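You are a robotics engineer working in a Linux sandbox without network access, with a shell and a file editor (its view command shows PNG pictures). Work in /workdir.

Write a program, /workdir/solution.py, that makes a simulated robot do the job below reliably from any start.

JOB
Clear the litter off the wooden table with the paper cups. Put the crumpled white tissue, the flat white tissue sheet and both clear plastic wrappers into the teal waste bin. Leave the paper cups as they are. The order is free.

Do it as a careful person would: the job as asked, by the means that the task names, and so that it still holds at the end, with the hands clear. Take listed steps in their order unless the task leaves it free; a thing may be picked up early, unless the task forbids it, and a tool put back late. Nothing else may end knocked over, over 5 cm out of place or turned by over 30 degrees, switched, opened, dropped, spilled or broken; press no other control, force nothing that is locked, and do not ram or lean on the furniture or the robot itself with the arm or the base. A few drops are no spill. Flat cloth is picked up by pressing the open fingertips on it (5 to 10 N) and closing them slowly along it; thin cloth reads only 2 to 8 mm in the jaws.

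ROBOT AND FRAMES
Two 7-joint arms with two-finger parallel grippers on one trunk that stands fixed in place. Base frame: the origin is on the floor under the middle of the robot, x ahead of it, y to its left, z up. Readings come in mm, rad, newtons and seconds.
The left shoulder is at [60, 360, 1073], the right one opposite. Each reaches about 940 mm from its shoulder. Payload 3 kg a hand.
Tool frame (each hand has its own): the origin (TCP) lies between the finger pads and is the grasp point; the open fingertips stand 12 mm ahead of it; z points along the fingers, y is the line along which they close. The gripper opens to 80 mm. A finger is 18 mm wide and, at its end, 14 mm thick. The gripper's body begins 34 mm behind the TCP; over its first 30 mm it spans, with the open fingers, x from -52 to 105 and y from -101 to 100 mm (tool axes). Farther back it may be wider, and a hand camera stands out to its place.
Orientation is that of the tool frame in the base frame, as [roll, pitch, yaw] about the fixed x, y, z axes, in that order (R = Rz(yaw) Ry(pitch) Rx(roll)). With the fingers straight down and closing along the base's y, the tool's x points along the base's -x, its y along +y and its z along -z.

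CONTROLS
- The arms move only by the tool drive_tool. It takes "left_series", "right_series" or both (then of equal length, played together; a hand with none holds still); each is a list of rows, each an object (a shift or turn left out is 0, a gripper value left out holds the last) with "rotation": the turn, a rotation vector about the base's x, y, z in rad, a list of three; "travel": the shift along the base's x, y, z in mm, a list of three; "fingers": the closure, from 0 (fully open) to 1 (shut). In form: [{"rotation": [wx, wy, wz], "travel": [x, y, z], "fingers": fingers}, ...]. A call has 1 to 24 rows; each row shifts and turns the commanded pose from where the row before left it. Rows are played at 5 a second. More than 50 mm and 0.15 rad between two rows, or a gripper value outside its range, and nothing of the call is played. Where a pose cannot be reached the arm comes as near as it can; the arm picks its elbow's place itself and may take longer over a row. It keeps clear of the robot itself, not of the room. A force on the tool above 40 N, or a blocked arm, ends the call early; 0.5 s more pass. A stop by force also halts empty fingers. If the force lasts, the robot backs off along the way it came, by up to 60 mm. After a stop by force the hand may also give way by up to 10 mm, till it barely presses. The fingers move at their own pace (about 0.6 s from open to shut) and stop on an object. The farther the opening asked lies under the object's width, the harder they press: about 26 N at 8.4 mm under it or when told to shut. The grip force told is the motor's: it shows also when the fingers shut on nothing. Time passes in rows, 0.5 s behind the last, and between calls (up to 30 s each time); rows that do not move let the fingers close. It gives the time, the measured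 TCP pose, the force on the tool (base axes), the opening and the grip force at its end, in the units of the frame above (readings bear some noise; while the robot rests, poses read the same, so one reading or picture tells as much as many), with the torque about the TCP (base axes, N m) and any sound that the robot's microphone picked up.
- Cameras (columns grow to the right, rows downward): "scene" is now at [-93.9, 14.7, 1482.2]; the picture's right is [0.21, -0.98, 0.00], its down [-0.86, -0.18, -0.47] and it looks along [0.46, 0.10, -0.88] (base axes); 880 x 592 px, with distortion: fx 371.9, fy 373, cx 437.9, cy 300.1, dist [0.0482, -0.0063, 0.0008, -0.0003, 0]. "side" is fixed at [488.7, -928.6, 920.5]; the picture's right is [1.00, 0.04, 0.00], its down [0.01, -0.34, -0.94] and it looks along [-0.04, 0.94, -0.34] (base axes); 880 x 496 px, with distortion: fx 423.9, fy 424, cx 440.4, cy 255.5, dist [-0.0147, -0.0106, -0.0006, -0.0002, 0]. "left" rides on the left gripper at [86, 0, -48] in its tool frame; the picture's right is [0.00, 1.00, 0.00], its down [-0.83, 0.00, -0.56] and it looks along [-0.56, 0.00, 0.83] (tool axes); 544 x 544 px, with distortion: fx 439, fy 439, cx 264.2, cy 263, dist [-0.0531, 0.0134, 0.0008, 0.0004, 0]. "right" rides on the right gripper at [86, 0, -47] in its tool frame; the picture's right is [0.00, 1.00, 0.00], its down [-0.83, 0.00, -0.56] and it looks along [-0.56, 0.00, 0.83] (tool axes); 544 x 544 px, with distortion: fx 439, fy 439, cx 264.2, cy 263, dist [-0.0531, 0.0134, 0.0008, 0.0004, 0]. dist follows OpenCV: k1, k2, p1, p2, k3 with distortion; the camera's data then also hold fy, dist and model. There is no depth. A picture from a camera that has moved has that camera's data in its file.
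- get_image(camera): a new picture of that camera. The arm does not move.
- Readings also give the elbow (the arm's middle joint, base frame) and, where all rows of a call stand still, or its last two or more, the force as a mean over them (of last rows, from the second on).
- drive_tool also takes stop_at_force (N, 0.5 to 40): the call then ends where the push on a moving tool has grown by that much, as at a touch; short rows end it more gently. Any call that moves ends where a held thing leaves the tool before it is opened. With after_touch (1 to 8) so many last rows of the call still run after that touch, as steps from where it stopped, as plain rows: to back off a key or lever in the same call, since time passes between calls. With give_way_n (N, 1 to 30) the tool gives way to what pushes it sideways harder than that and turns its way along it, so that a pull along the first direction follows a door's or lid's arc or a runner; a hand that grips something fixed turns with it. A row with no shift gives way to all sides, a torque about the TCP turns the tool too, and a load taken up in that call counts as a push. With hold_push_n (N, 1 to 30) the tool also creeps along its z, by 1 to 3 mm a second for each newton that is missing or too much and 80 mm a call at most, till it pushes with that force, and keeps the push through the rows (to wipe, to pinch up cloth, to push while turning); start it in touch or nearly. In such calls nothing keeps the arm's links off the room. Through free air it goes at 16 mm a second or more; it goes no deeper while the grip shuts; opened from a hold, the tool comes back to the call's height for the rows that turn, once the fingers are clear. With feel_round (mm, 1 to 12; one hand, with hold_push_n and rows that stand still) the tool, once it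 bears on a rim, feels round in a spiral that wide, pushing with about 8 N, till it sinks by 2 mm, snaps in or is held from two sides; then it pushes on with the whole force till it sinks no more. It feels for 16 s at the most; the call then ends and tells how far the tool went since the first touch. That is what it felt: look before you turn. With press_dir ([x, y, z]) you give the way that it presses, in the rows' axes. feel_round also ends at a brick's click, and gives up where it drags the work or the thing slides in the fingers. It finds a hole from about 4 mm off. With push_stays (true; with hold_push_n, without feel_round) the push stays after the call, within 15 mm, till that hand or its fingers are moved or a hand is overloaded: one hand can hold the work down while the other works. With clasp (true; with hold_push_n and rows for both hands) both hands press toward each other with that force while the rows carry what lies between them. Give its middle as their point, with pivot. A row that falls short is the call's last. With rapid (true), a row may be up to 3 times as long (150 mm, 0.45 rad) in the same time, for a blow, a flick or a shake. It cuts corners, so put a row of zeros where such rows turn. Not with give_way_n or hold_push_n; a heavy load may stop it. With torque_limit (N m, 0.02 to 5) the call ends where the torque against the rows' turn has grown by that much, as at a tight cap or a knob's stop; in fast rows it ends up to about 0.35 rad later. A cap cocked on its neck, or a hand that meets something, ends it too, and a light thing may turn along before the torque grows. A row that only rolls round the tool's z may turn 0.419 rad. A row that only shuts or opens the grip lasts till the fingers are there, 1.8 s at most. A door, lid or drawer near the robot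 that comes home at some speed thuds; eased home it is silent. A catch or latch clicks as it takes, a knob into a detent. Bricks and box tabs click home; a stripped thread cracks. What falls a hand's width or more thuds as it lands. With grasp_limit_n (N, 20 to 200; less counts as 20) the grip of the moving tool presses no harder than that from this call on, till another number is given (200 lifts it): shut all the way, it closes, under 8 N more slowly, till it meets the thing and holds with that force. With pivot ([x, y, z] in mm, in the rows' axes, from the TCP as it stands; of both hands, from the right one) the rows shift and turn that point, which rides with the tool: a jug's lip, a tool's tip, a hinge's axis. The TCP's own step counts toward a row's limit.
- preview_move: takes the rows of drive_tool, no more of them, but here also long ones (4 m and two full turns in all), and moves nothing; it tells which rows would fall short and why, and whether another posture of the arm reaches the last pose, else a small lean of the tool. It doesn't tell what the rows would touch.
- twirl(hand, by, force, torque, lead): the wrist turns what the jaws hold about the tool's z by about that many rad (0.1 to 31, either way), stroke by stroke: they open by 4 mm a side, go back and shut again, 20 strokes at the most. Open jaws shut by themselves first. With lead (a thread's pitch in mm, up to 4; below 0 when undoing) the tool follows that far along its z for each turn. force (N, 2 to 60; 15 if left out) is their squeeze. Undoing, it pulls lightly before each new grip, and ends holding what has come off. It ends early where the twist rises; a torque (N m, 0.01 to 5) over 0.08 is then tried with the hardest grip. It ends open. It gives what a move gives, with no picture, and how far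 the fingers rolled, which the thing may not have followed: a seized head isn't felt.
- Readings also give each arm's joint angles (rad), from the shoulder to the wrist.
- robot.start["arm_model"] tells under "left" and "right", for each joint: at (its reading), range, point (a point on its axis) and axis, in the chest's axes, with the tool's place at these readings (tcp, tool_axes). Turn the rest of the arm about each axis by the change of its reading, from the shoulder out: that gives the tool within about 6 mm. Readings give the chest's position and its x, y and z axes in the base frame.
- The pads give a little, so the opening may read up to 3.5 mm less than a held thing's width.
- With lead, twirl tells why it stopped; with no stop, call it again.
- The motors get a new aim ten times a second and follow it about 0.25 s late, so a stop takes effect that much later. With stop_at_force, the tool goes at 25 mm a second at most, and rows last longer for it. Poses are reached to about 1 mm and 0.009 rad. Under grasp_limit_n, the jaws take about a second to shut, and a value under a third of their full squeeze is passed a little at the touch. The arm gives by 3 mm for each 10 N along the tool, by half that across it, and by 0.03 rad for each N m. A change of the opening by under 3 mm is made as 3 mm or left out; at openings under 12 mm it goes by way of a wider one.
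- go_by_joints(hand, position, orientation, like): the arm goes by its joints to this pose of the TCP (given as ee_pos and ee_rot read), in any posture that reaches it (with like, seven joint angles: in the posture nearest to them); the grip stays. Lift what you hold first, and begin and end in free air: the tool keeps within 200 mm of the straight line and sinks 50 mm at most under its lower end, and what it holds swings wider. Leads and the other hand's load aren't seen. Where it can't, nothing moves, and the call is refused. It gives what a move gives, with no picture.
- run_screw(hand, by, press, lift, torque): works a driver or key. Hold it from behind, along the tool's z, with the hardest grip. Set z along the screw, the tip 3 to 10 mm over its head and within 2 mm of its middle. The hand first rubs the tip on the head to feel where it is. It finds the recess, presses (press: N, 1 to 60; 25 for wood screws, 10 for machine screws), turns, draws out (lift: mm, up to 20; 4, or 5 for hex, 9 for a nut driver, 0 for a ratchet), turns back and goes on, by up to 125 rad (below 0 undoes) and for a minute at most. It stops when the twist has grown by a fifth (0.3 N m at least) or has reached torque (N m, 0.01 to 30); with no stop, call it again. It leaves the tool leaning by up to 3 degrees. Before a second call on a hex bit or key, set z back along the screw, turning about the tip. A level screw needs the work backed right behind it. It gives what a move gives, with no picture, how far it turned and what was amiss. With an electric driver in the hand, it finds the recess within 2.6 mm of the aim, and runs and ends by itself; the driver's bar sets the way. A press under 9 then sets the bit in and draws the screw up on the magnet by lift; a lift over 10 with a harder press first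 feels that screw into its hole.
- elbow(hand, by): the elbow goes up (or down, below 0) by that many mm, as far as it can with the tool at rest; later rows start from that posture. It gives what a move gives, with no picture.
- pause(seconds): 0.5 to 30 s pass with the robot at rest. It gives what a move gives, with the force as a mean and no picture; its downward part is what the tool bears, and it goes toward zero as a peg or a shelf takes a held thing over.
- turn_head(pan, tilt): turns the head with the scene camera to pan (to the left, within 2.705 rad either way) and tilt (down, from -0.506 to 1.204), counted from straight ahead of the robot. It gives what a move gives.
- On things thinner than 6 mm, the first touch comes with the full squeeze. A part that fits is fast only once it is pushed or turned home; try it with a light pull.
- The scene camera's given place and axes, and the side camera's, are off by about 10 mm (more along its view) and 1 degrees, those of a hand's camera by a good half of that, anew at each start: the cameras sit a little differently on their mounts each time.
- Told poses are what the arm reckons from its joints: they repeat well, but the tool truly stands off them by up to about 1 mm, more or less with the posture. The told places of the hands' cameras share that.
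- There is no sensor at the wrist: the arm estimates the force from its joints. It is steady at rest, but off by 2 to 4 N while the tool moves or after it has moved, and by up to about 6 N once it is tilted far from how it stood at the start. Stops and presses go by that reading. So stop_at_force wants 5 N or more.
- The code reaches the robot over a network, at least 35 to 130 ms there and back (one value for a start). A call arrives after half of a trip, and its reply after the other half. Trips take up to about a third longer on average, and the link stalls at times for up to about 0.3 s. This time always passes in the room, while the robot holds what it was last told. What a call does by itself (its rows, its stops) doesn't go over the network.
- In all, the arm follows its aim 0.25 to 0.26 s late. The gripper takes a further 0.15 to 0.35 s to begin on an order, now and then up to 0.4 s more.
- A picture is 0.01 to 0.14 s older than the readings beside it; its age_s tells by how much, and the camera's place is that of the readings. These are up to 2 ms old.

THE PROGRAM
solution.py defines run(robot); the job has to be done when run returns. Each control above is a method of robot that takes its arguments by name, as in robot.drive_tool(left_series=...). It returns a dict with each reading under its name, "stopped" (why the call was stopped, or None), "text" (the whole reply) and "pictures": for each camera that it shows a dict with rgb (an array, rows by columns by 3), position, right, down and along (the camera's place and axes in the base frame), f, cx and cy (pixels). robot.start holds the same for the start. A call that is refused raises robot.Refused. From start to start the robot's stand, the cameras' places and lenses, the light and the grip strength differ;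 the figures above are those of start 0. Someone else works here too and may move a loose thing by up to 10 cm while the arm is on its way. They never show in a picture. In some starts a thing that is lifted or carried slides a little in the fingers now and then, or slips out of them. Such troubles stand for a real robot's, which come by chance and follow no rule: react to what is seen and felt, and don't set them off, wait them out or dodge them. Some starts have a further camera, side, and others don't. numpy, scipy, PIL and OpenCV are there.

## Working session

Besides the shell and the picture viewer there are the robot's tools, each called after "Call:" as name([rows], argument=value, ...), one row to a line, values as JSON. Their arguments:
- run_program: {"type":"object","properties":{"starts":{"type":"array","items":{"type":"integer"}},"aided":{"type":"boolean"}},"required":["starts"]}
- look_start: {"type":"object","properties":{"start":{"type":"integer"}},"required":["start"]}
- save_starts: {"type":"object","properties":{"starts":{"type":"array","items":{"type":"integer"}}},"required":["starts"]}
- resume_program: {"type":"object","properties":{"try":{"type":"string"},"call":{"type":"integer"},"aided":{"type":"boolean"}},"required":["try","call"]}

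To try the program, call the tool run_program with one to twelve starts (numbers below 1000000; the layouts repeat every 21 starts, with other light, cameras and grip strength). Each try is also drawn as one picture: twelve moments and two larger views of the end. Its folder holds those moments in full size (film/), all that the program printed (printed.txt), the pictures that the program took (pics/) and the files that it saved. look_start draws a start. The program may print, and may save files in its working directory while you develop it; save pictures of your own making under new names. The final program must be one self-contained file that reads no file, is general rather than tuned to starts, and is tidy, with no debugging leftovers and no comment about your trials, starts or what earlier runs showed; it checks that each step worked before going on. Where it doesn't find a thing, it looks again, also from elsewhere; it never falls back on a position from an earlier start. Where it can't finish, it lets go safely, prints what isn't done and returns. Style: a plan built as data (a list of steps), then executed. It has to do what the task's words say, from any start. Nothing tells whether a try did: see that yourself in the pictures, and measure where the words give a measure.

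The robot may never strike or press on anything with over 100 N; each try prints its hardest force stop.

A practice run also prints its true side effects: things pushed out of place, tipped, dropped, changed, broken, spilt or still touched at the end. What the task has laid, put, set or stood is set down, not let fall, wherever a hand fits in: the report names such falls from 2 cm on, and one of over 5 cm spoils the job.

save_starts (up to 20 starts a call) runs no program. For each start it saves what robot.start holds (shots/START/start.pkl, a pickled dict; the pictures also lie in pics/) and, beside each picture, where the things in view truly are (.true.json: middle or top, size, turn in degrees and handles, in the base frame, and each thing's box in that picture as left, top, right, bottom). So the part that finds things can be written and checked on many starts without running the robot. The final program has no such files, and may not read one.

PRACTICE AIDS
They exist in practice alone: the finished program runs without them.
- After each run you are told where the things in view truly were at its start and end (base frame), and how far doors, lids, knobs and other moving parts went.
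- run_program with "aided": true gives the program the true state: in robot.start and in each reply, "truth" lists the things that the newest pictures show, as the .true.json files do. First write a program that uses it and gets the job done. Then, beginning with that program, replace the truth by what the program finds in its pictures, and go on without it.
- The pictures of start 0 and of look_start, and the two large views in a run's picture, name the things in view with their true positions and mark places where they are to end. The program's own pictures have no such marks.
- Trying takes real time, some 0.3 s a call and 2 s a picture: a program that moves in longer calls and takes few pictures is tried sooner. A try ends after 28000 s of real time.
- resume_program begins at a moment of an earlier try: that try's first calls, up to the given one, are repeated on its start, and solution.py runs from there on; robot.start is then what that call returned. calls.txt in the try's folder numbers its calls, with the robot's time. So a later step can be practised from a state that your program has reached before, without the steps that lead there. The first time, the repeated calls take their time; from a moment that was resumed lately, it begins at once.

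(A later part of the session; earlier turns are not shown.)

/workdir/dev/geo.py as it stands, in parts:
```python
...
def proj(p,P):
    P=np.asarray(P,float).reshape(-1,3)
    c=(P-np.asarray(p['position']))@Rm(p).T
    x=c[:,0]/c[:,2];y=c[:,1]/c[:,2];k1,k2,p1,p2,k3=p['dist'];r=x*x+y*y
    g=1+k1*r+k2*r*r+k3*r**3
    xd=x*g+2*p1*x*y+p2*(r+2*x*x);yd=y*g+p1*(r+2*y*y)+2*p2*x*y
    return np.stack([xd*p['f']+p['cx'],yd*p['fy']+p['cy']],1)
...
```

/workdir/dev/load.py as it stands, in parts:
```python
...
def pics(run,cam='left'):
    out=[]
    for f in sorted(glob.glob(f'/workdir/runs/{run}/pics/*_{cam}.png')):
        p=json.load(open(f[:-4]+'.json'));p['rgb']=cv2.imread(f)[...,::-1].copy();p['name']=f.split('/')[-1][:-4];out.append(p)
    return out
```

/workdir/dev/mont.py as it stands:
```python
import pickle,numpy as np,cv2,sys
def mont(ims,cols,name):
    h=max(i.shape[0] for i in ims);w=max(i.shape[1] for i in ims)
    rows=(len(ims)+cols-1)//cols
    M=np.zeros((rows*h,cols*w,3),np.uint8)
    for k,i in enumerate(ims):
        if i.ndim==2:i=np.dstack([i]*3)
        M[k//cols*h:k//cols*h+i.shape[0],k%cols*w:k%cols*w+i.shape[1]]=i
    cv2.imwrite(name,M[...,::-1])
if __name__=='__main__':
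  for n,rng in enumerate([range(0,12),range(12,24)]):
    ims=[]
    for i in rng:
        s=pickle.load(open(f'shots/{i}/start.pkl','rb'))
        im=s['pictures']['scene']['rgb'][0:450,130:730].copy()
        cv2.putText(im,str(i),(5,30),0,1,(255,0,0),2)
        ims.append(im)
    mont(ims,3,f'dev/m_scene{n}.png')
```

View /workdir/dev/o.png

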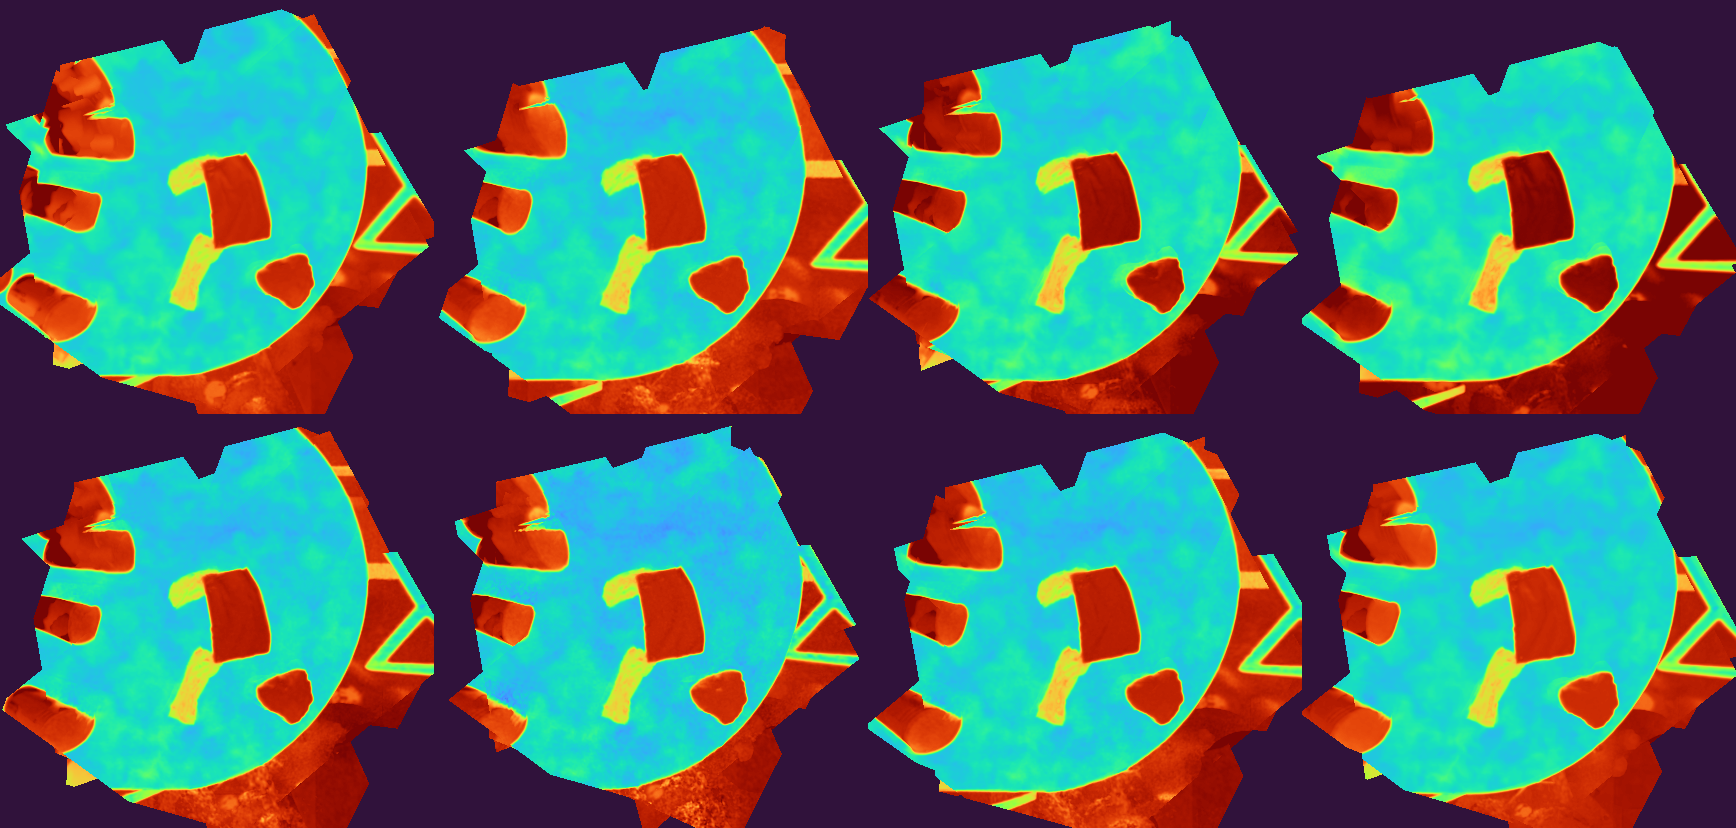

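```bash
cd /workdir/dev; cat > t.py <<'E'
from geo import *
from mont import mont
import glob
from scipy.spatial.transform import Rotation as Rot
ims=[]
for f,h in [('../runs/003_start0/p007_side_None.pkl','right'),('../runs/004_start0/p007_side_w1_bin.pkl','left'),('../runs/004_start0/p013_side_w2_lift.pkl','left')]:
    p=pickle.load(open(f,'rb'));s=p['state'];t=np.array(s[h+'_ee_pos']);R=Rot.from_euler('xyz',s[h+'_ee_rot'])
    c=proj(p,t+[0,0,80])[0].astype(int);k=4 if 'lift' not in f else 4
    x0,y0=c[0]-80,max(c[1]-80,0)
    im=cv2.resize(p['rgb'][y0:y0+160,x0:x0+160],None,fx=k,fy=k,interpolation=cv2.INTER_CUBIC)
    for z in(-34,-64):
        q=(proj(p,t+R.apply([[-52,0,z],[105,0,z]]))-[x0,y0])*k
        cv2.polylines(im,[q.astype(np.int32)],True,(255,0,0),1)
    q=(proj(p,t+R.apply([[0,0,12]]))-[x0,y0])*k;cv2.circle(im,tuple(q[0].astype(int)),3,(0,255,0),-1)
    ims.append(im)
mont(ims,3,'o.png')
E
python3 t.py
```

```text
(no output)
```

View /workdir/dev/o.png

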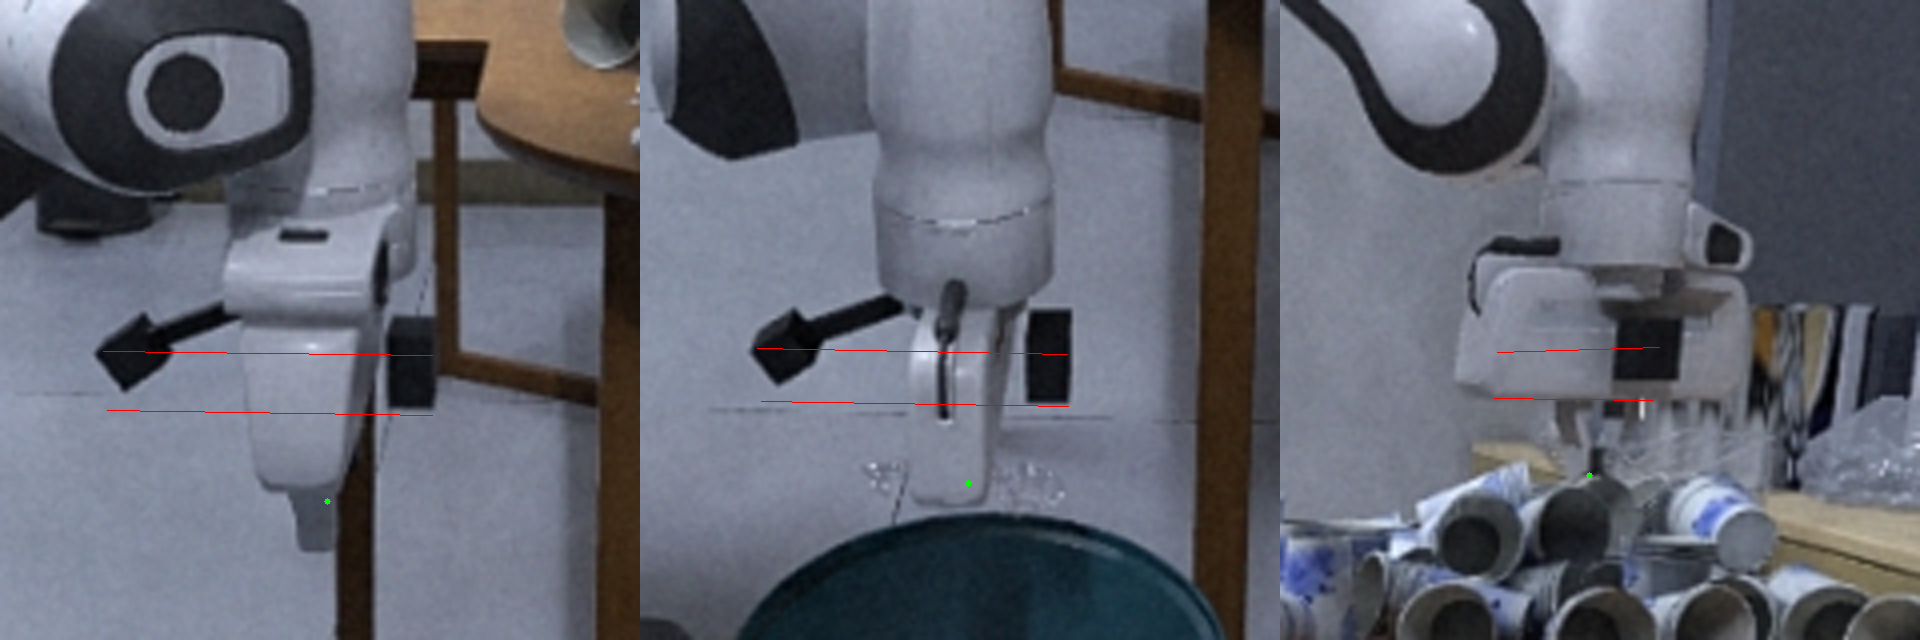

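```bash
cd /workdir; ls; ls dev runs; for f in dev/geo.py dev/load.py dev/mont.py dev/cal_test.py dev/pale_test.py; do echo "=== $f"; cat $f; done
```

```text
dev
pics
runs
shots
solution.py
start0
dev:
aided1.py
cal_test.py
collect.py
geo.py
lib.py
load.py
m_scene0.png
m_scene1.png
mont.py
o.png
pale_test.py
showp.py
summ.py
t.py

runs:
003_start0
004_start0
005_start1
005_start10
005_start11
005_start12
005_start2
005_start3
005_start4
005_start5
005_start6
005_start7
005_start8
005_start9
006_start1
006_start2
007_start10
007_start3
007_start4
007_start5
007_start6
007_start7
007_start8
007_start9
008_start11
008_start12
008_start13
008_start14
008_start15
008_start16
008_start22
008_start24
=== dev/geo.py
import pickle,numpy as np,cv2,json
def K(p): return np.array([[p['f'],0,p['cx']],[0,p.get('fy',p['f']),p['cy']],[0,0,1.]])
def Rm(p): return np.array([p['right'],p['down'],p['along']],float)
def proj(p,P):
    P=np.asarray(P,float).reshape(-1,3)
    c=(P-np.asarray(p['position']))@Rm(p).T
    x=c[:,0]/c[:,2];y=c[:,1]/c[:,2];k1,k2,p1,p2,k3=p['dist'];r=x*x+y*y
    g=1+k1*r+k2*r*r+k3*r**3
    xd=x*g+2*p1*x*y+p2*(r+2*x*x);yd=y*g+p1*(r+2*y*y)+2*p2*x*y
    return np.stack([xd*p['f']+p['cx'],yd*p['fy']+p['cy']],1)
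def back(p,uv,z):
    n=cv2.undistortPoints(np.asarray(uv,float).reshape(-1,1,2),K(p),np.asarray(p['dist'],float)).reshape(-1,2)
    d=np.c_[n,np.ones(len(n))]@Rm(p);o=np.asarray(p['position'])
    return o+d*((z-o[2])/d[:,2])[:,None]
def ortho(p,z,x0,x1,y0,y1,s=1.):
    xs=np.arange(x1,x0,-s);ys=np.arange(y1,y0,-s)
    X,Y=np.meshgrid(xs,ys,indexing='ij')
    uv=proj(p,np.stack([X,Y,np.full_like(X,z)],-1)).reshape(X.shape+(2,)).astype(np.float32)
    return cv2.remap(p['rgb'],uv[...,0],uv[...,1],cv2.INTER_LINEAR)
def grid(im,x0,x1,y0,y1,s=1.,step=100):
    im=im.copy()
    for x in range(int(np.ceil(x0/step))*step,int(x1),step):
        r=int((x1-x)/s);cv2.line(im,(0,r),(im.shape[1],r),(255,255,0),1);cv2.putText(im,str(x),(0,r-2),0,.4,(255,255,0))
    for y in range(int(np.ceil(y0/step))*step,int(y1),step):
        c=int((y1-y)/s);cv2.line(im,(c,0),(c,im.shape[0]),(255,255,0),1);cv2.putText(im,str(y),(c,12),0,.4,(255,255,0))
    return im
=== dev/load.py
import json,glob,cv2,numpy as np
def pics(run,cam='left'):
    out=[]
    for f in sorted(glob.glob(f'/workdir/runs/{run}/pics/*_{cam}.png')):
        p=json.load(open(f[:-4]+'.json'));p['rgb']=cv2.imread(f)[...,::-1].copy();p['name']=f.split('/')[-1][:-4];out.append(p)
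    return out
=== dev/mont.py
import pickle,numpy as np,cv2,sys
def mont(ims,cols,name):
    h=max(i.shape[0] for i in ims);w=max(i.shape[1] for i in ims)
    rows=(len(ims)+cols-1)//cols
    M=np.zeros((rows*h,cols*w,3),np.uint8)
    for k,i in enumerate(ims):
        if i.ndim==2:i=np.dstack([i]*3)
        M[k//cols*h:k//cols*h+i.shape[0],k%cols*w:k%cols*w+i.shape[1]]=i
    cv2.imwrite(name,M[...,::-1])
if __name__=='__main__':
  for n,rng in enumerate([range(0,12),range(12,24)]):
    ims=[]
    for i in rng:
        s=pickle.load(open(f'shots/{i}/start.pkl','rb'))
        im=s['pictures']['scene']['rgb'][0:450,130:730].copy()
        cv2.putText(im,str(i),(5,30),0,1,(255,0,0),2)
        ims.append(im)
    mont(ims,3,f'dev/m_scene{n}.png')
=== dev/cal_test.py
from load import *
from geo import *
from mont import mont
import itertools,time
from scipy.optimize import least_squares
from scipy.spatial.transform import Rotation as Rot
def norm(p,uv): 
    n=cv2.undistortPoints(np.asarray(uv,float).reshape(-1,1,2),K(p),np.asarray(p['dist'],float)).reshape(-1,2)
    n=np.c_[n,np.ones(len(n))];return n/np.linalg.norm(n,axis=1,keepdims=True)
def calib(V):
    sift=cv2.SIFT_create(contrastThreshold=0.008)
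    F=[]
    for p in V:
        g=cv2.cvtColor(p['rgb'],cv2.COLOR_RGB2GRAY)
        k,d=sift.detectAndCompute(g,None);F.append((norm(p,[x.pt for x in k]),d))
    A=[]
    for i,j in itertools.combinations(range(len(V)),2):
        m=cv2.BFMatcher().knnMatch(F[i][1],F[j][1],k=2)
        A+=[(i,j,F[i][0][a.queryIdx],F[j][0][a.trainIdx]) for a,b in m if a.distance<.75*b.distance]
    I,J,a,b=[np.array(x) for x in zip(*A)]
    O=np.array([p['position'] for p in V]);R=np.array([Rm(p) for p in V])
    def gap(x):
        Q=Rot.from_rotvec(x[3:]).as_matrix()
        o=O+np.einsum('k,nkj->nj',x[:3],R)
        da=np.einsum('nk,nkj->nj',a@Q.T,R[I]);db=np.einsum('nk,nkj->nj',b@Q.T,R[J])
        n=np.cross(da,db);w=o[J]-o[I];nn=(n*n).sum(1)
        t=(np.cross(w,db)*n).sum(1)/nn
        return (w*n).sum(1)/np.sqrt(nn),o[I]+da*t[:,None],t
    g,P,t=gap(np.zeros(6));ok=(abs(g)<30)&(t>250)&(t<700)
    I,J,a,b=I[ok],J[ok],a[ok],b[ok]
    x=np.zeros(6)
    for sc in(5,2,.7):
        def res(x):
            g,P,t=gap(x);e=g/t*450/sc
            return np.r_[np.sign(e)*np.sqrt(np.log1p(e*e)),x/[6,6,6,.012,.012,.012]]
        x=least_squares(res,x,x_scale=[1,1,1,.002,.002,.002]).x
    g,P,t=gap(x);inl=abs(g)<1
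    print(len(A),ok.sum(),inl.sum(),np.round(x[:3],1),np.round(np.degrees(x[3:]),2),'z',np.round(np.percentile(P[inl,2],[2,10,25,50,90])),np.round(np.median(abs(g)),2))
    return x
def fix(p,x):
    q=dict(p);R=Rm(p);q['position']=np.array(p['position'])+x[:3]@R
    q['right'],q['down'],q['along']=Rot.from_rotvec(x[3:]).as_matrix().T@R;return q
if __name__=='__main__':
    ims=[]
    for s in [11,12,13,14,15,16,22,24]:
        P=pics(f'008_start{s}');V=P[1:5];x=calib(V);calib(V+P[:1])
        V=[fix(p,x) for p in V]
        ox,oy={22:(0,-50),24:(50,0)}.get(s,(0,0))
        b=(400+ox,850+ox,-70+oy,420+oy)
        im=np.mean([ortho(p,713,*b) for p in V],0).astype(np.uint8)
        for c in [[576,180],[593,94],[721,131],[710,198],[497,254],[480,212],[602,202],[687,253],[654,237],[571,48],[538,126],[484,65],[515,31]]:
            cv2.circle(im,(int(b[3]-c[1]-oy),int(b[1]-c[0]-ox)),2,(255,0,0),-1)
        ims.append(im)
    mont(ims,4,'o.png')
=== dev/pale_test.py
from cal_test import *
import io,contextlib
ims=[]
for s in [11,12,13,14,15,16,22,24]:
    P=pics(f'008_start{s}');V=P[1:5]
    with contextlib.redirect_stdout(io.StringIO()): x=calib(V)
    V=[fix(p,x) for p in V]
    ox,oy={22:(0,-50),24:(50,0)}.get(s,(0,0))
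    b=(330+ox,950+ox,-150+oy,500+oy)
    M=[]
    for p in V:
        im=cv2.GaussianBlur(p['rgb'].astype(np.float32),(0,0),1.2)
        r=(im[...,2]+2)/(im[...,0]+2)
        r[370:,:170]=0;r[370:,374:]=0
        q=dict(p);q['rgb']=r
        o=ortho(q,713,*b,1.5);q['rgb']=(r>0).astype(np.float32);o[ortho(q,713,*b,1.5)<.999]=np.nan
        M.append(o)
    M=np.array(M);m=np.nanmin(M,0);m[(~np.isnan(M)).sum(0)<2]=0
    at=lambda x,y:np.round(np.percentile(m[int((b[1]-x-ox)/1.5)-6:int((b[1]-x-ox)/1.5)+6,int((b[3]-y-oy)/1.5)-6:int((b[3]-y-oy)/1.5)+6],[5,50,95]),2)
    print(s,'wood',at(620,280),at(780,100),at(450,300),'w1',at(541,212),'w2',at(685,225),'sheet',at(650,145),'cr',at(528,73))
    ims.append(cv2.applyColorMap(np.clip(m*200,0,255).astype(np.uint8),cv2.COLORMAP_TURBO)[...,::-1])
mont(ims,4,'o.png')
```

```bash
cd /workdir; for f in dev/lib.py dev/aided1.py dev/collect.py; do echo "=== $f"; cat $f; done
```

```text
=== dev/lib.py
import numpy as np, pickle, cv2
from scipy.spatial.transform import Rotation as Rot
def down(yaw=0., tilt=(0,0,0)):
    return Rot.from_rotvec(tilt)*Rot.from_euler('z',yaw)*Rot.from_matrix(np.diag([-1.,1,-1]))
class B:
    def __init__(s,robot):
        s.r=robot; s.st=robot.start; s.n=0
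    def pose(s,h): return np.array(s.st[h+'_ee_pos']),Rot.from_euler('xyz',s.st[h+'_ee_rot'])
    def rows(s,h,p,R=None,step=40.,turn=.12,f=None):
        p0,R0=s.pose(h); d=np.asarray(p,float)-p0
        w=(R*R0.inv()).as_rotvec() if R is not None else np.zeros(3)
        n=max(1,int(np.ceil(np.linalg.norm(d)/step)),int(np.ceil(np.linalg.norm(w)/turn)))
        row={'travel':(d/n).tolist(),'rotation':(w/n).tolist()}
        if f is not None: row['fingers']=f
        return [dict(row) for _ in range(n)]
    def drive(s,h,rows,**k):
        for i in range(0,len(rows),24):
            s.st=s.r.drive_tool(**{h+'_series':rows[i:i+24]},**k)
            t=s.st
            print(h,'t',t['clock'],t[h+'_ee_pos'],t[h+'_ee_rot'],'F',t[h+'_wrist_force'],'w',t[h+'_gripper_width'],t[h+'_grip_force'],'q',t[h+'_joint angles'],t['stopped'],list(t.get('pictures',{})))
            if t['stopped']: break
        return s.st
    def move(s,h,p,R=None,step=40.,f=None,**k): return s.drive(h,s.rows(h,p,R,step,f=f),**k)
    def pic(s,cam,name=None):
        r=s.r.get_image(camera=cam); p=r['pictures'][cam]
        s.n+=1
        q=dict(p); q['truth']=r.get('truth'); q['state']={k:v for k,v in s.st.items() if k not in('pictures','truth','arm_model')}
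        pickle.dump(q,open(f'p{s.n:03d}_{cam}_{name}.pkl','wb'))
        return r
=== dev/aided1.py
import numpy as np, pickle, cv2
from scipy.spatial.transform import Rotation as Rot
def down(yaw=0., tilt=(0,0,0)):
    return Rot.from_rotvec(tilt)*Rot.from_euler('z',yaw)*Rot.from_matrix(np.diag([-1.,1,-1]))
class B:
    def __init__(s,robot):
        s.r=robot; s.st=robot.start; s.n=0
    def pose(s,h): return np.array(s.st[h+'_ee_pos']),Rot.from_euler('xyz',s.st[h+'_ee_rot'])
    def rows(s,h,p,R=None,step=40.,turn=.12,f=None):
        p0,R0=s.pose(h); d=np.asarray(p,float)-p0
        w=(R*R0.inv()).as_rotvec() if R is not None else np.zeros(3)
        n=max(1,int(np.ceil(np.linalg.norm(d)/step)),int(np.ceil(np.linalg.norm(w)/turn)))
        row={'travel':(d/n).tolist(),'rotation':(w/n).tolist()}
        if f is not None: row['fingers']=f
        return [dict(row) for _ in range(n)]
    def drive(s,h,rows,**k):
        for i in range(0,len(rows),24):
            s.st=s.r.drive_tool(**{h+'_series':rows[i:i+24]},**k)
            t=s.st
            print(h,'t',t['clock'],t[h+'_ee_pos'],'F',t[h+'_wrist_force'],'w',t[h+'_gripper_width'],t[h+'_grip_force'],t['stopped'])
            if t['stopped']: break
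        return s.st
    def move(s,h,p,R=None,step=40.,f=None,**k): return s.drive(h,s.rows(h,p,R,step,f=f),**k)
    def pic(s,cam,name=None):
        r=s.r.get_image(camera=cam); p=r['pictures'][cam]
        s.n+=1
        q=dict(p); q['truth']=r.get('truth'); q['state']={k:v for k,v in s.st.items() if k not in('pictures','truth','arm_model')}
        pickle.dump(q,open(f'p{s.n:03d}_{cam}_{name}.pkl','wb'))
        return r
def axis(t):
    c=np.array(t.get('own_corners',t['corners']))[:,:2];c=c-c.mean(0)
    v=np.linalg.svd(c)[2][0];return np.arctan2(v[1],v[0])
def wrap(a): return (a+np.pi/2)%np.pi-np.pi/2
def brief(r): return [(x['name'][:8],[int(v) for v in x['centre']]) for x in r['truth'] if 'cup' not in x['name'] and 'ball' not in x['name']]
def run(robot):
    b=B(robot)
    b.move('right',[330,-520,1080],down(0))
    b.move('left',[400,420,1080],down(0))
    b.st=robot.turn_head(pan=0.1,tilt=1.0)
    print(list(b.st.get('pictures',{})),brief(b.st));r=b.pic('scene','first');print('TRUTH',brief(r));r=robot.start
    binp=np.array([t for t in r['truth'] if 'bin' in t['name']][0]['centre'])
    lit=lambda r:[t for t in r['truth'] if ('tissue' in t['name'] or 'wrapper' in t['name']) and t['centre'][2]>650]
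    c0=np.mean([t['centre'] for t in lit(r)],0)
    Rv=down(0,(0,0.3,0))
    for k in range(7):
        for j,(dx,dy) in enumerate([(0,-90),(-110,0),(0,90)] if k in(0,2,4) else [(0,0)]):
            b.move('left',[c0[0]-70+dx,c0[1]+dy,1080],Rv); r=b.pic('left',f'sv{k}_{j}');print('TRUTH',brief(r))
        L=lit(r)
        if not L: break
        t=sorted(L,key=lambda t:(['clear plastic wrapper','crumpled tissue','tissue sheet'].index(t['name']),t['centre'][0]))[0]
        name=t['name'][:2]+str(k)
        yaw=wrap(axis(t)+(np.pi/2 if name[:2]=='ti' else 0));R=down(yaw);c=np.array(t['centre']);f=0 if name[:2]=='cr' else .2
        print('=====',name,c,yaw)
        b.move('left',[c[0],c[1],860],R,f=f);r=b.pic('left',name+'_hi');print('TRUTH',brief(r))
        b.move('left',[c[0],c[1],780],R);r=b.pic('left',name+'_lo');print('TRUTH',brief(r))
        if not any(np.linalg.norm(np.array(x['centre'])-c)<10 for x in lit(r)):
            print('MOVED');b.move('left',[c[0],c[1],900],R);continue
        b.move('left',[c[0],c[1],750],R)
        b.drive('left',[{'travel':[0,0,-2.5]}]*16,stop_at_force=5)
        if name[:2]=='cr':
            b.drive('left',[{'travel':[0,0,4]}]+[{'fingers':x} for x in np.linspace(f,1,10)]+[{},{}])
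        else:
            b.drive('left',[{'fingers':x} for x in np.linspace(f,1,14)]+[{},{}],hold_push_n=6)
        s=b.move('left',[c[0],c[1],850],R,step=20)
        r=b.pic('left',name+'_lift');print('TRUTH',brief(r))
        if s['stopped'] or s['left_gripper_width']<.8:
            print('LOST');b.move('left',[c[0],c[1],900],R,f=0);continue
        s=b.move('left',[binp[0],binp[1],850],down(0),step=40)
        if s['stopped']: print('LOST2')
        r=b.pic('left',name+'_over');print('TRUTH',brief(r))
        if not s['stopped']:
            s=b.move('left',[binp[0],binp[1],460],down(0),step=40)
            if s['stopped']: print('LOST3')
            b.pic('left',name+'_bin')
        r=b.drive('left',[{'fingers':0}]+[{}]*5)
        r=b.pic('left',name+'_rel');print('TRUTH',brief(r))
        b.move('left',[binp[0],binp[1],900],down(0))
    b.move('left',[binp[0]-50,binp[1]+60,900],down(0,(0,.5,0)));b.pic('left','binA')
    b.move('left',[binp[0]+30,binp[1],700],down(0,(0,.5,0)));b.pic('left','binB')
    b.move('left',[binp[0]+30,binp[1],900],down(0))
    print('.'*2000)
=== dev/collect.py
import numpy as np, pickle
from scipy.spatial.transform import Rotation as Rot
D=Rot.from_matrix(np.diag([-1.,1,-1]))
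def ori(yaw,lean): return Rot.from_euler('z',yaw)*Rot.from_euler('y',lean)*D
class A:
    def __init__(s,r,h): s.r=r;s.h=h;s.st=r.start;s.a=np.zeros(2)
    def go(s,p,yaw=0,lean=0):
        p0=np.array(s.st[s.h+'_ee_pos']);R0=Rot.from_euler('xyz',s.st[s.h+'_ee_rot'])
        d=np.array(p)-p0;a1=np.array([yaw,lean])
        n=int(max(np.linalg.norm(d)/45,np.linalg.norm(a1-s.a)/.13))+1
        rows=[]
        for i in range(1,n+1):
            R=ori(*(s.a+(a1-s.a)*i/n));rows.append({'travel':(d/n).tolist(),'rotation':(R*R0.inv()).as_rotvec().tolist()});R0=R
        for i in range(0,n,24): s.st=s.r.drive_tool(**{s.h+'_series':rows[i:i+24]})
        s.a=a1
        print(s.st['clock'],np.round(p),s.st[s.h+'_ee_pos'],s.st[s.h+'_joint angles'],s.st['stopped'])
    def look(s,c,yaw,lean,dist):
        R=ori(yaw,lean)
        s.go(np.array(c)-R.apply(np.array([-.56,0,.83])*dist+[86,0,-48]),yaw,lean)
def run(robot):
    L=A(robot,'left');Rr=A(robot,'right')
    out={'truth':robot.start['truth']}
    def pic(n,cam='left'):
        out[n]=robot.get_image(camera=cam)['pictures'][cam];out[n]['tcp']=L.st['left_ee_pos'];out[n]['rpy']=L.st['left_ee_rot']
    Rr.go([330,-520,1080]);L.go([400,420,1080])
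    robot.turn_head(pan=0.1,tilt=1.0);pic('scene','scene')
    T=robot.start['truth']
    c=np.mean([t['centre'] for t in T if 'tissue' in t['name'] or 'wrapper' in t['name']],0)+np.random.default_rng().normal(0,15,3)
    for i,(y,l) in enumerate([(.7,.2),(-.4,.45),(-1.6,.15),(-2.8,.3)]):
        L.look(c,y,l,450);pic(f'v{i}')
    b=np.array([t['centre'] for t in T if 'bin' in t['name']][0])+np.random.default_rng().normal(0,25,3);b[2]=300
    L.look(b+[0,0,0],-1.6,.45,720);pic('b0')
    L.look(b+[0,0,0],-.6,.65,680);pic('b1')
    L.look(b+[0,0,0],0,.5,680);pic('b2')
    pickle.dump(out,open('views.pkl','wb'))
    print(' '*3000)
```

```bash
cd /workdir/dev; cat > t.py <<'E'
from load import *
from mont import mont
P=pics('008_start11');S=pics('008_start11','scene')
print([p['name'] for p in P],[p['name'] for p in S]);print({k:v for k,v in P[1].items() if k!='rgb'})
mont([p['rgb'] for p in P[1:7]],3,'o.png')
mont([S[1]['rgb'],pics('008_start22','scene')[1]['rgb']],2,'o2.png')
E
python t.py; python - <<'E'
import pickle
s=pickle.load(open('/workdir/shots/0/start.pkl','rb'))
for k,v in s.items():
    if k=='pictures': print(k,{c:{a:(b if a!='rgb' else b.shape) for a,b in p.items()} for c,p in v.items() if c=='left'})
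    else: print(k,str(v)[:400])
E
```

```text
['000_left', '007_left', '010_left', '012_left', '015_left', '017_left', '020_left'] ['000_scene', '005_scene']
{'position': [484.1, 71.1, 1132.8], 'right': [-0.6431, 0.7658, 0.0031], 'down': [0.7075, 0.5925, 0.3852], 'along': [0.2932, 0.2499, -0.9228], 'f': 439.0, 'cx': 264.2, 'cy': 263.0, 'fy': 439.0, 'dist': [-0.0531, 0.0134, 0.0008, 0.0004, 0], 'model': 'radial', 'age_s': 0.115, 'name': '007_left'}
stopped None
text clock: 0.0
left_ee_pos: [562.1, 353.3, 953.6]
left_ee_rot: [3.14, 0.0, -3.142]
left_wrist_force: [0.0, 0.0, 0.0]
left_torque: [0.0, 0.0, 0.0]
left_gripper_width: 80.0
left_grip_force: 0.1
left_joint angles: [0.042, 0.031, -0.028, 2.361, 0.0, 0.749, 0.014]
left_elbow: [153.2, 357.9, 1386.2]
right_ee_pos: [547.9, -92.2, 973.5]
right_ee_rot: [-3.142, 0.002, -3.141]
right_wrist_force: [0.0, 0.0, 0.0]

clock 0.0
left_ee_pos [562.1, 353.3, 953.6]
left_ee_rot [3.14, 0.0, -3.142]
left_wrist_force [0.0, 0.0, 0.0]
left_torque [0.0, 0.0, 0.0]
left_gripper_width 80.0
left_grip_force 0.1
left_joint angles [0.042, 0.031, -0.028, 2.361, 0.0, 0.749, 0.014]
left_elbow [153.2, 357.9, 1386.2]
right_ee_pos [547.9, -92.2, 973.5]
right_ee_rot [-3.142, 0.002, -3.141]
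right_wrist_force [0.0, 0.0, 0.0]
right_torque [0.0, 0.0, 0.0]
right_gripper_width 80.0
right_grip_force 0.1
right_joint angles [0.417, 0.143, 0.086, 2.155, -0.017, 0.841, 0.513]
right_elbow [173.0, -301.9, 1374.1]
chest position [0.1, -0.0, 1073.1]
chest axes [[1.0, 0.0, 0.0], [0.0, 1.0, 0.0], [0.0, 0.0, 1.0]]
head pan, tilt [0.208, 1.079]
pictures {'left': {'position': array([ 475.8,  353.9, 1001.1]), 'right': array([-2.0e-04,  1.0e+00,  1.8e-03]), 'down': array([ 0.8273, -0.0009,  0.5618]), 'along': array([ 0.5618,  0.0016, -0.8273]), 'f': 439.0, 'cx': 264.2, 'cy': 263.0, 'fy': 439.0, 'dist': array([-0.0531,  0.0134,  0.0008,  0.0004,  0.    ]), 'model': 'radial', 'age_s': 0.045, 'rgb': (544, 544, 3)}}
arm_model {'left': {'at': [0.04224, 0.03211, -0.02862, 2.36195, -0.0007, 0.74805, 0.01379], 'range': [[-2.86234, 2.86234], [-1.72788, 1.72788], [-2.86234, 2.86234], [0.10472, 3.03687], [-2.86234, 2.86234], [-0.57596, 3.12414], [-3.64774, 2.07694]], 'point': [[60.0, 360.0, 0.0], [60.0, 360.0, 0.0], [70.1, 359.6, 315.8], [152.6, 358.5, 313.2], [474.1, 354.3, 87.7], [474.1, 354.3, 87.7], [562.1, 353.2, -19.4]]
```

View /workdir/dev/o.png

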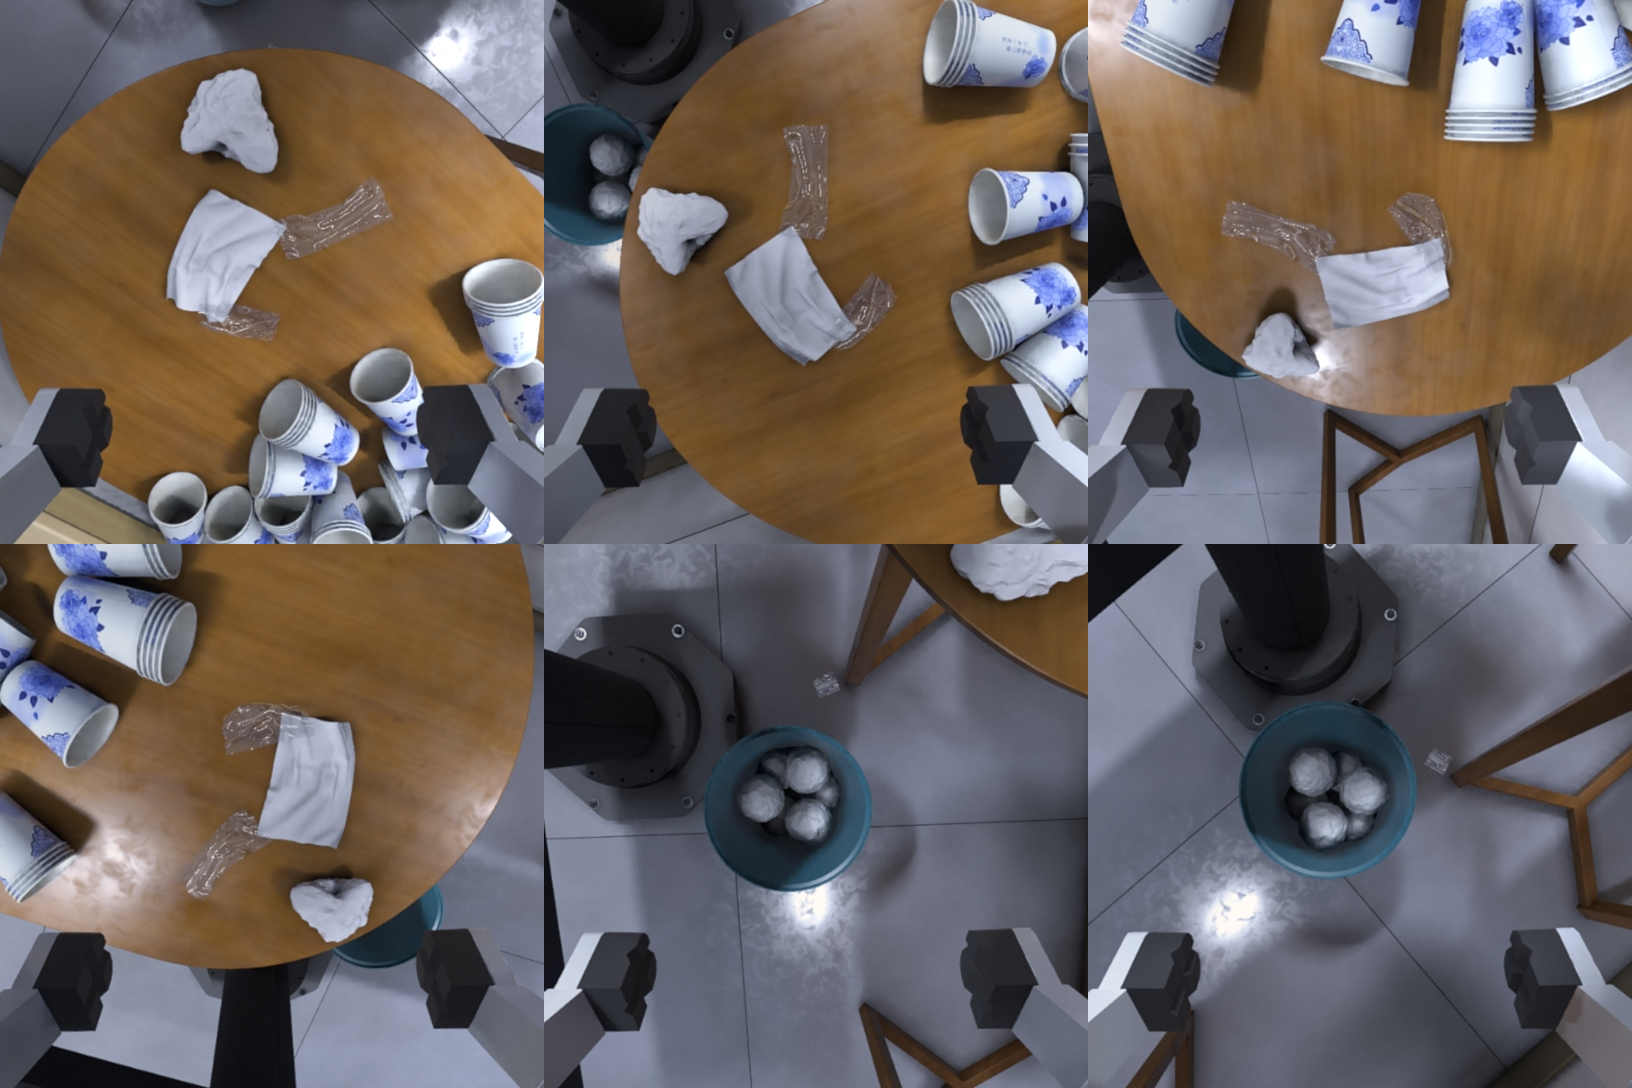

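View /workdir/dev/o2.png

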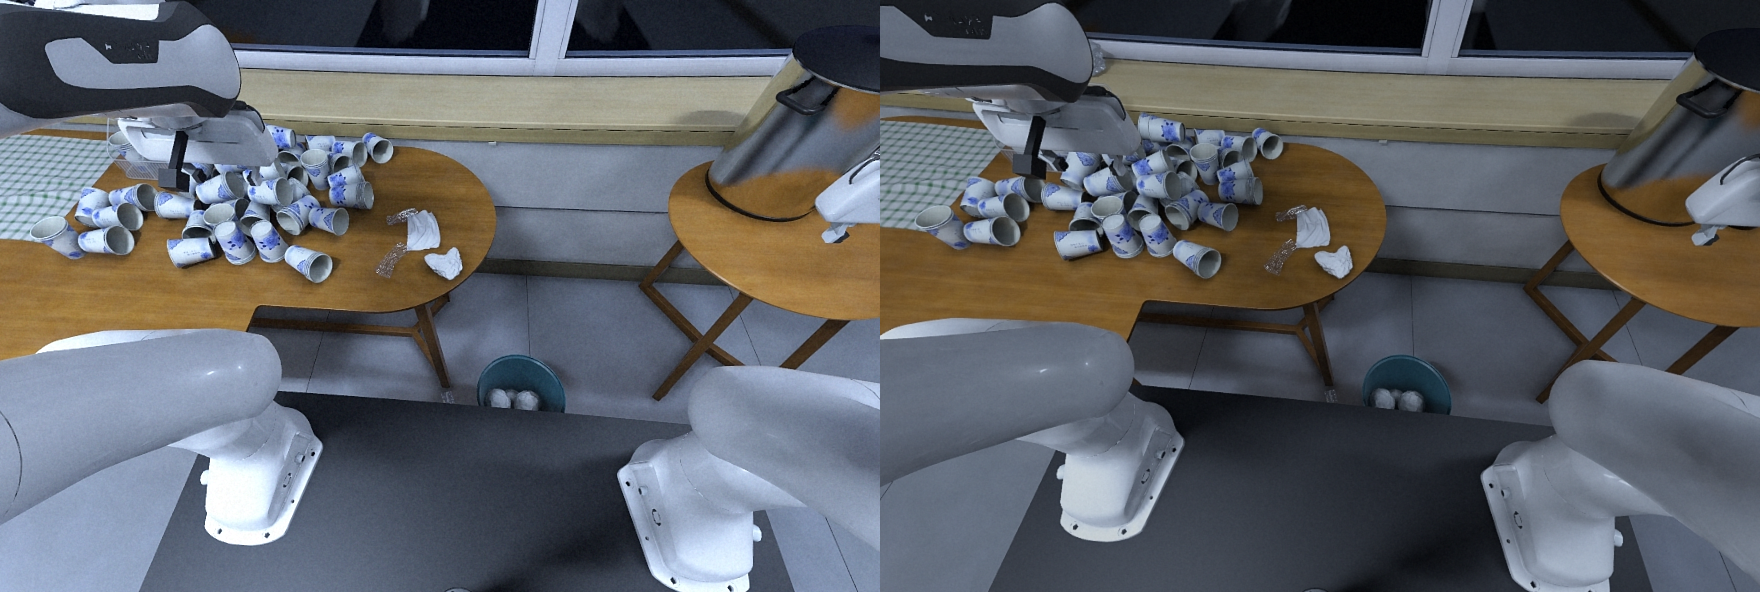

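```bash
cd /workdir/dev; cat > t.py <<'E'
from load import *
from mont import mont
import pickle
def masks(rgb,s=1.2):
    im=cv2.GaussianBlur(rgb.astype(np.float32),(0,0),s)+6
    r,g,b=im[...,0],im[...,1],im[...,2]
    wood=(b<.62*r)&(g<.92*r)
    teal=(g>1.4*r)&(b>1.4*r)&(b<1.42*g)&(g-r>10)
    prnt=(b>1.45*g)&(b>1.5*r)&(g<1.4*r)&(b>70)
    o=(rgb*.4).astype(np.uint8);o[wood]=(200,140,0);o[teal]=(0,255,200);o[prnt]=(255,0,255)
    return o
ims=[]
for i in range(0,40,2):
    s=pickle.load(open(f'../shots/{i}/start.pkl','rb'))
    ims.append(cv2.resize(masks(s['pictures']['scene']['rgb'])[:500,100:800],None,fx=.55,fy=.55,interpolation=cv2.INTER_AREA))
mont(ims,5,'o.png')
ims=[]
for s in [11,12,13,14,15,16,22,24]:
    P=pics(f'008_start{s}')
    ims+=[cv2.resize(masks(P[i]['rgb']),None,fx=.45,fy=.45,interpolation=cv2.INTER_AREA) for i in (1,2,5,6)]
mont(ims,8,'o2.png')
E
python t.py
```

```text
(no output)
```

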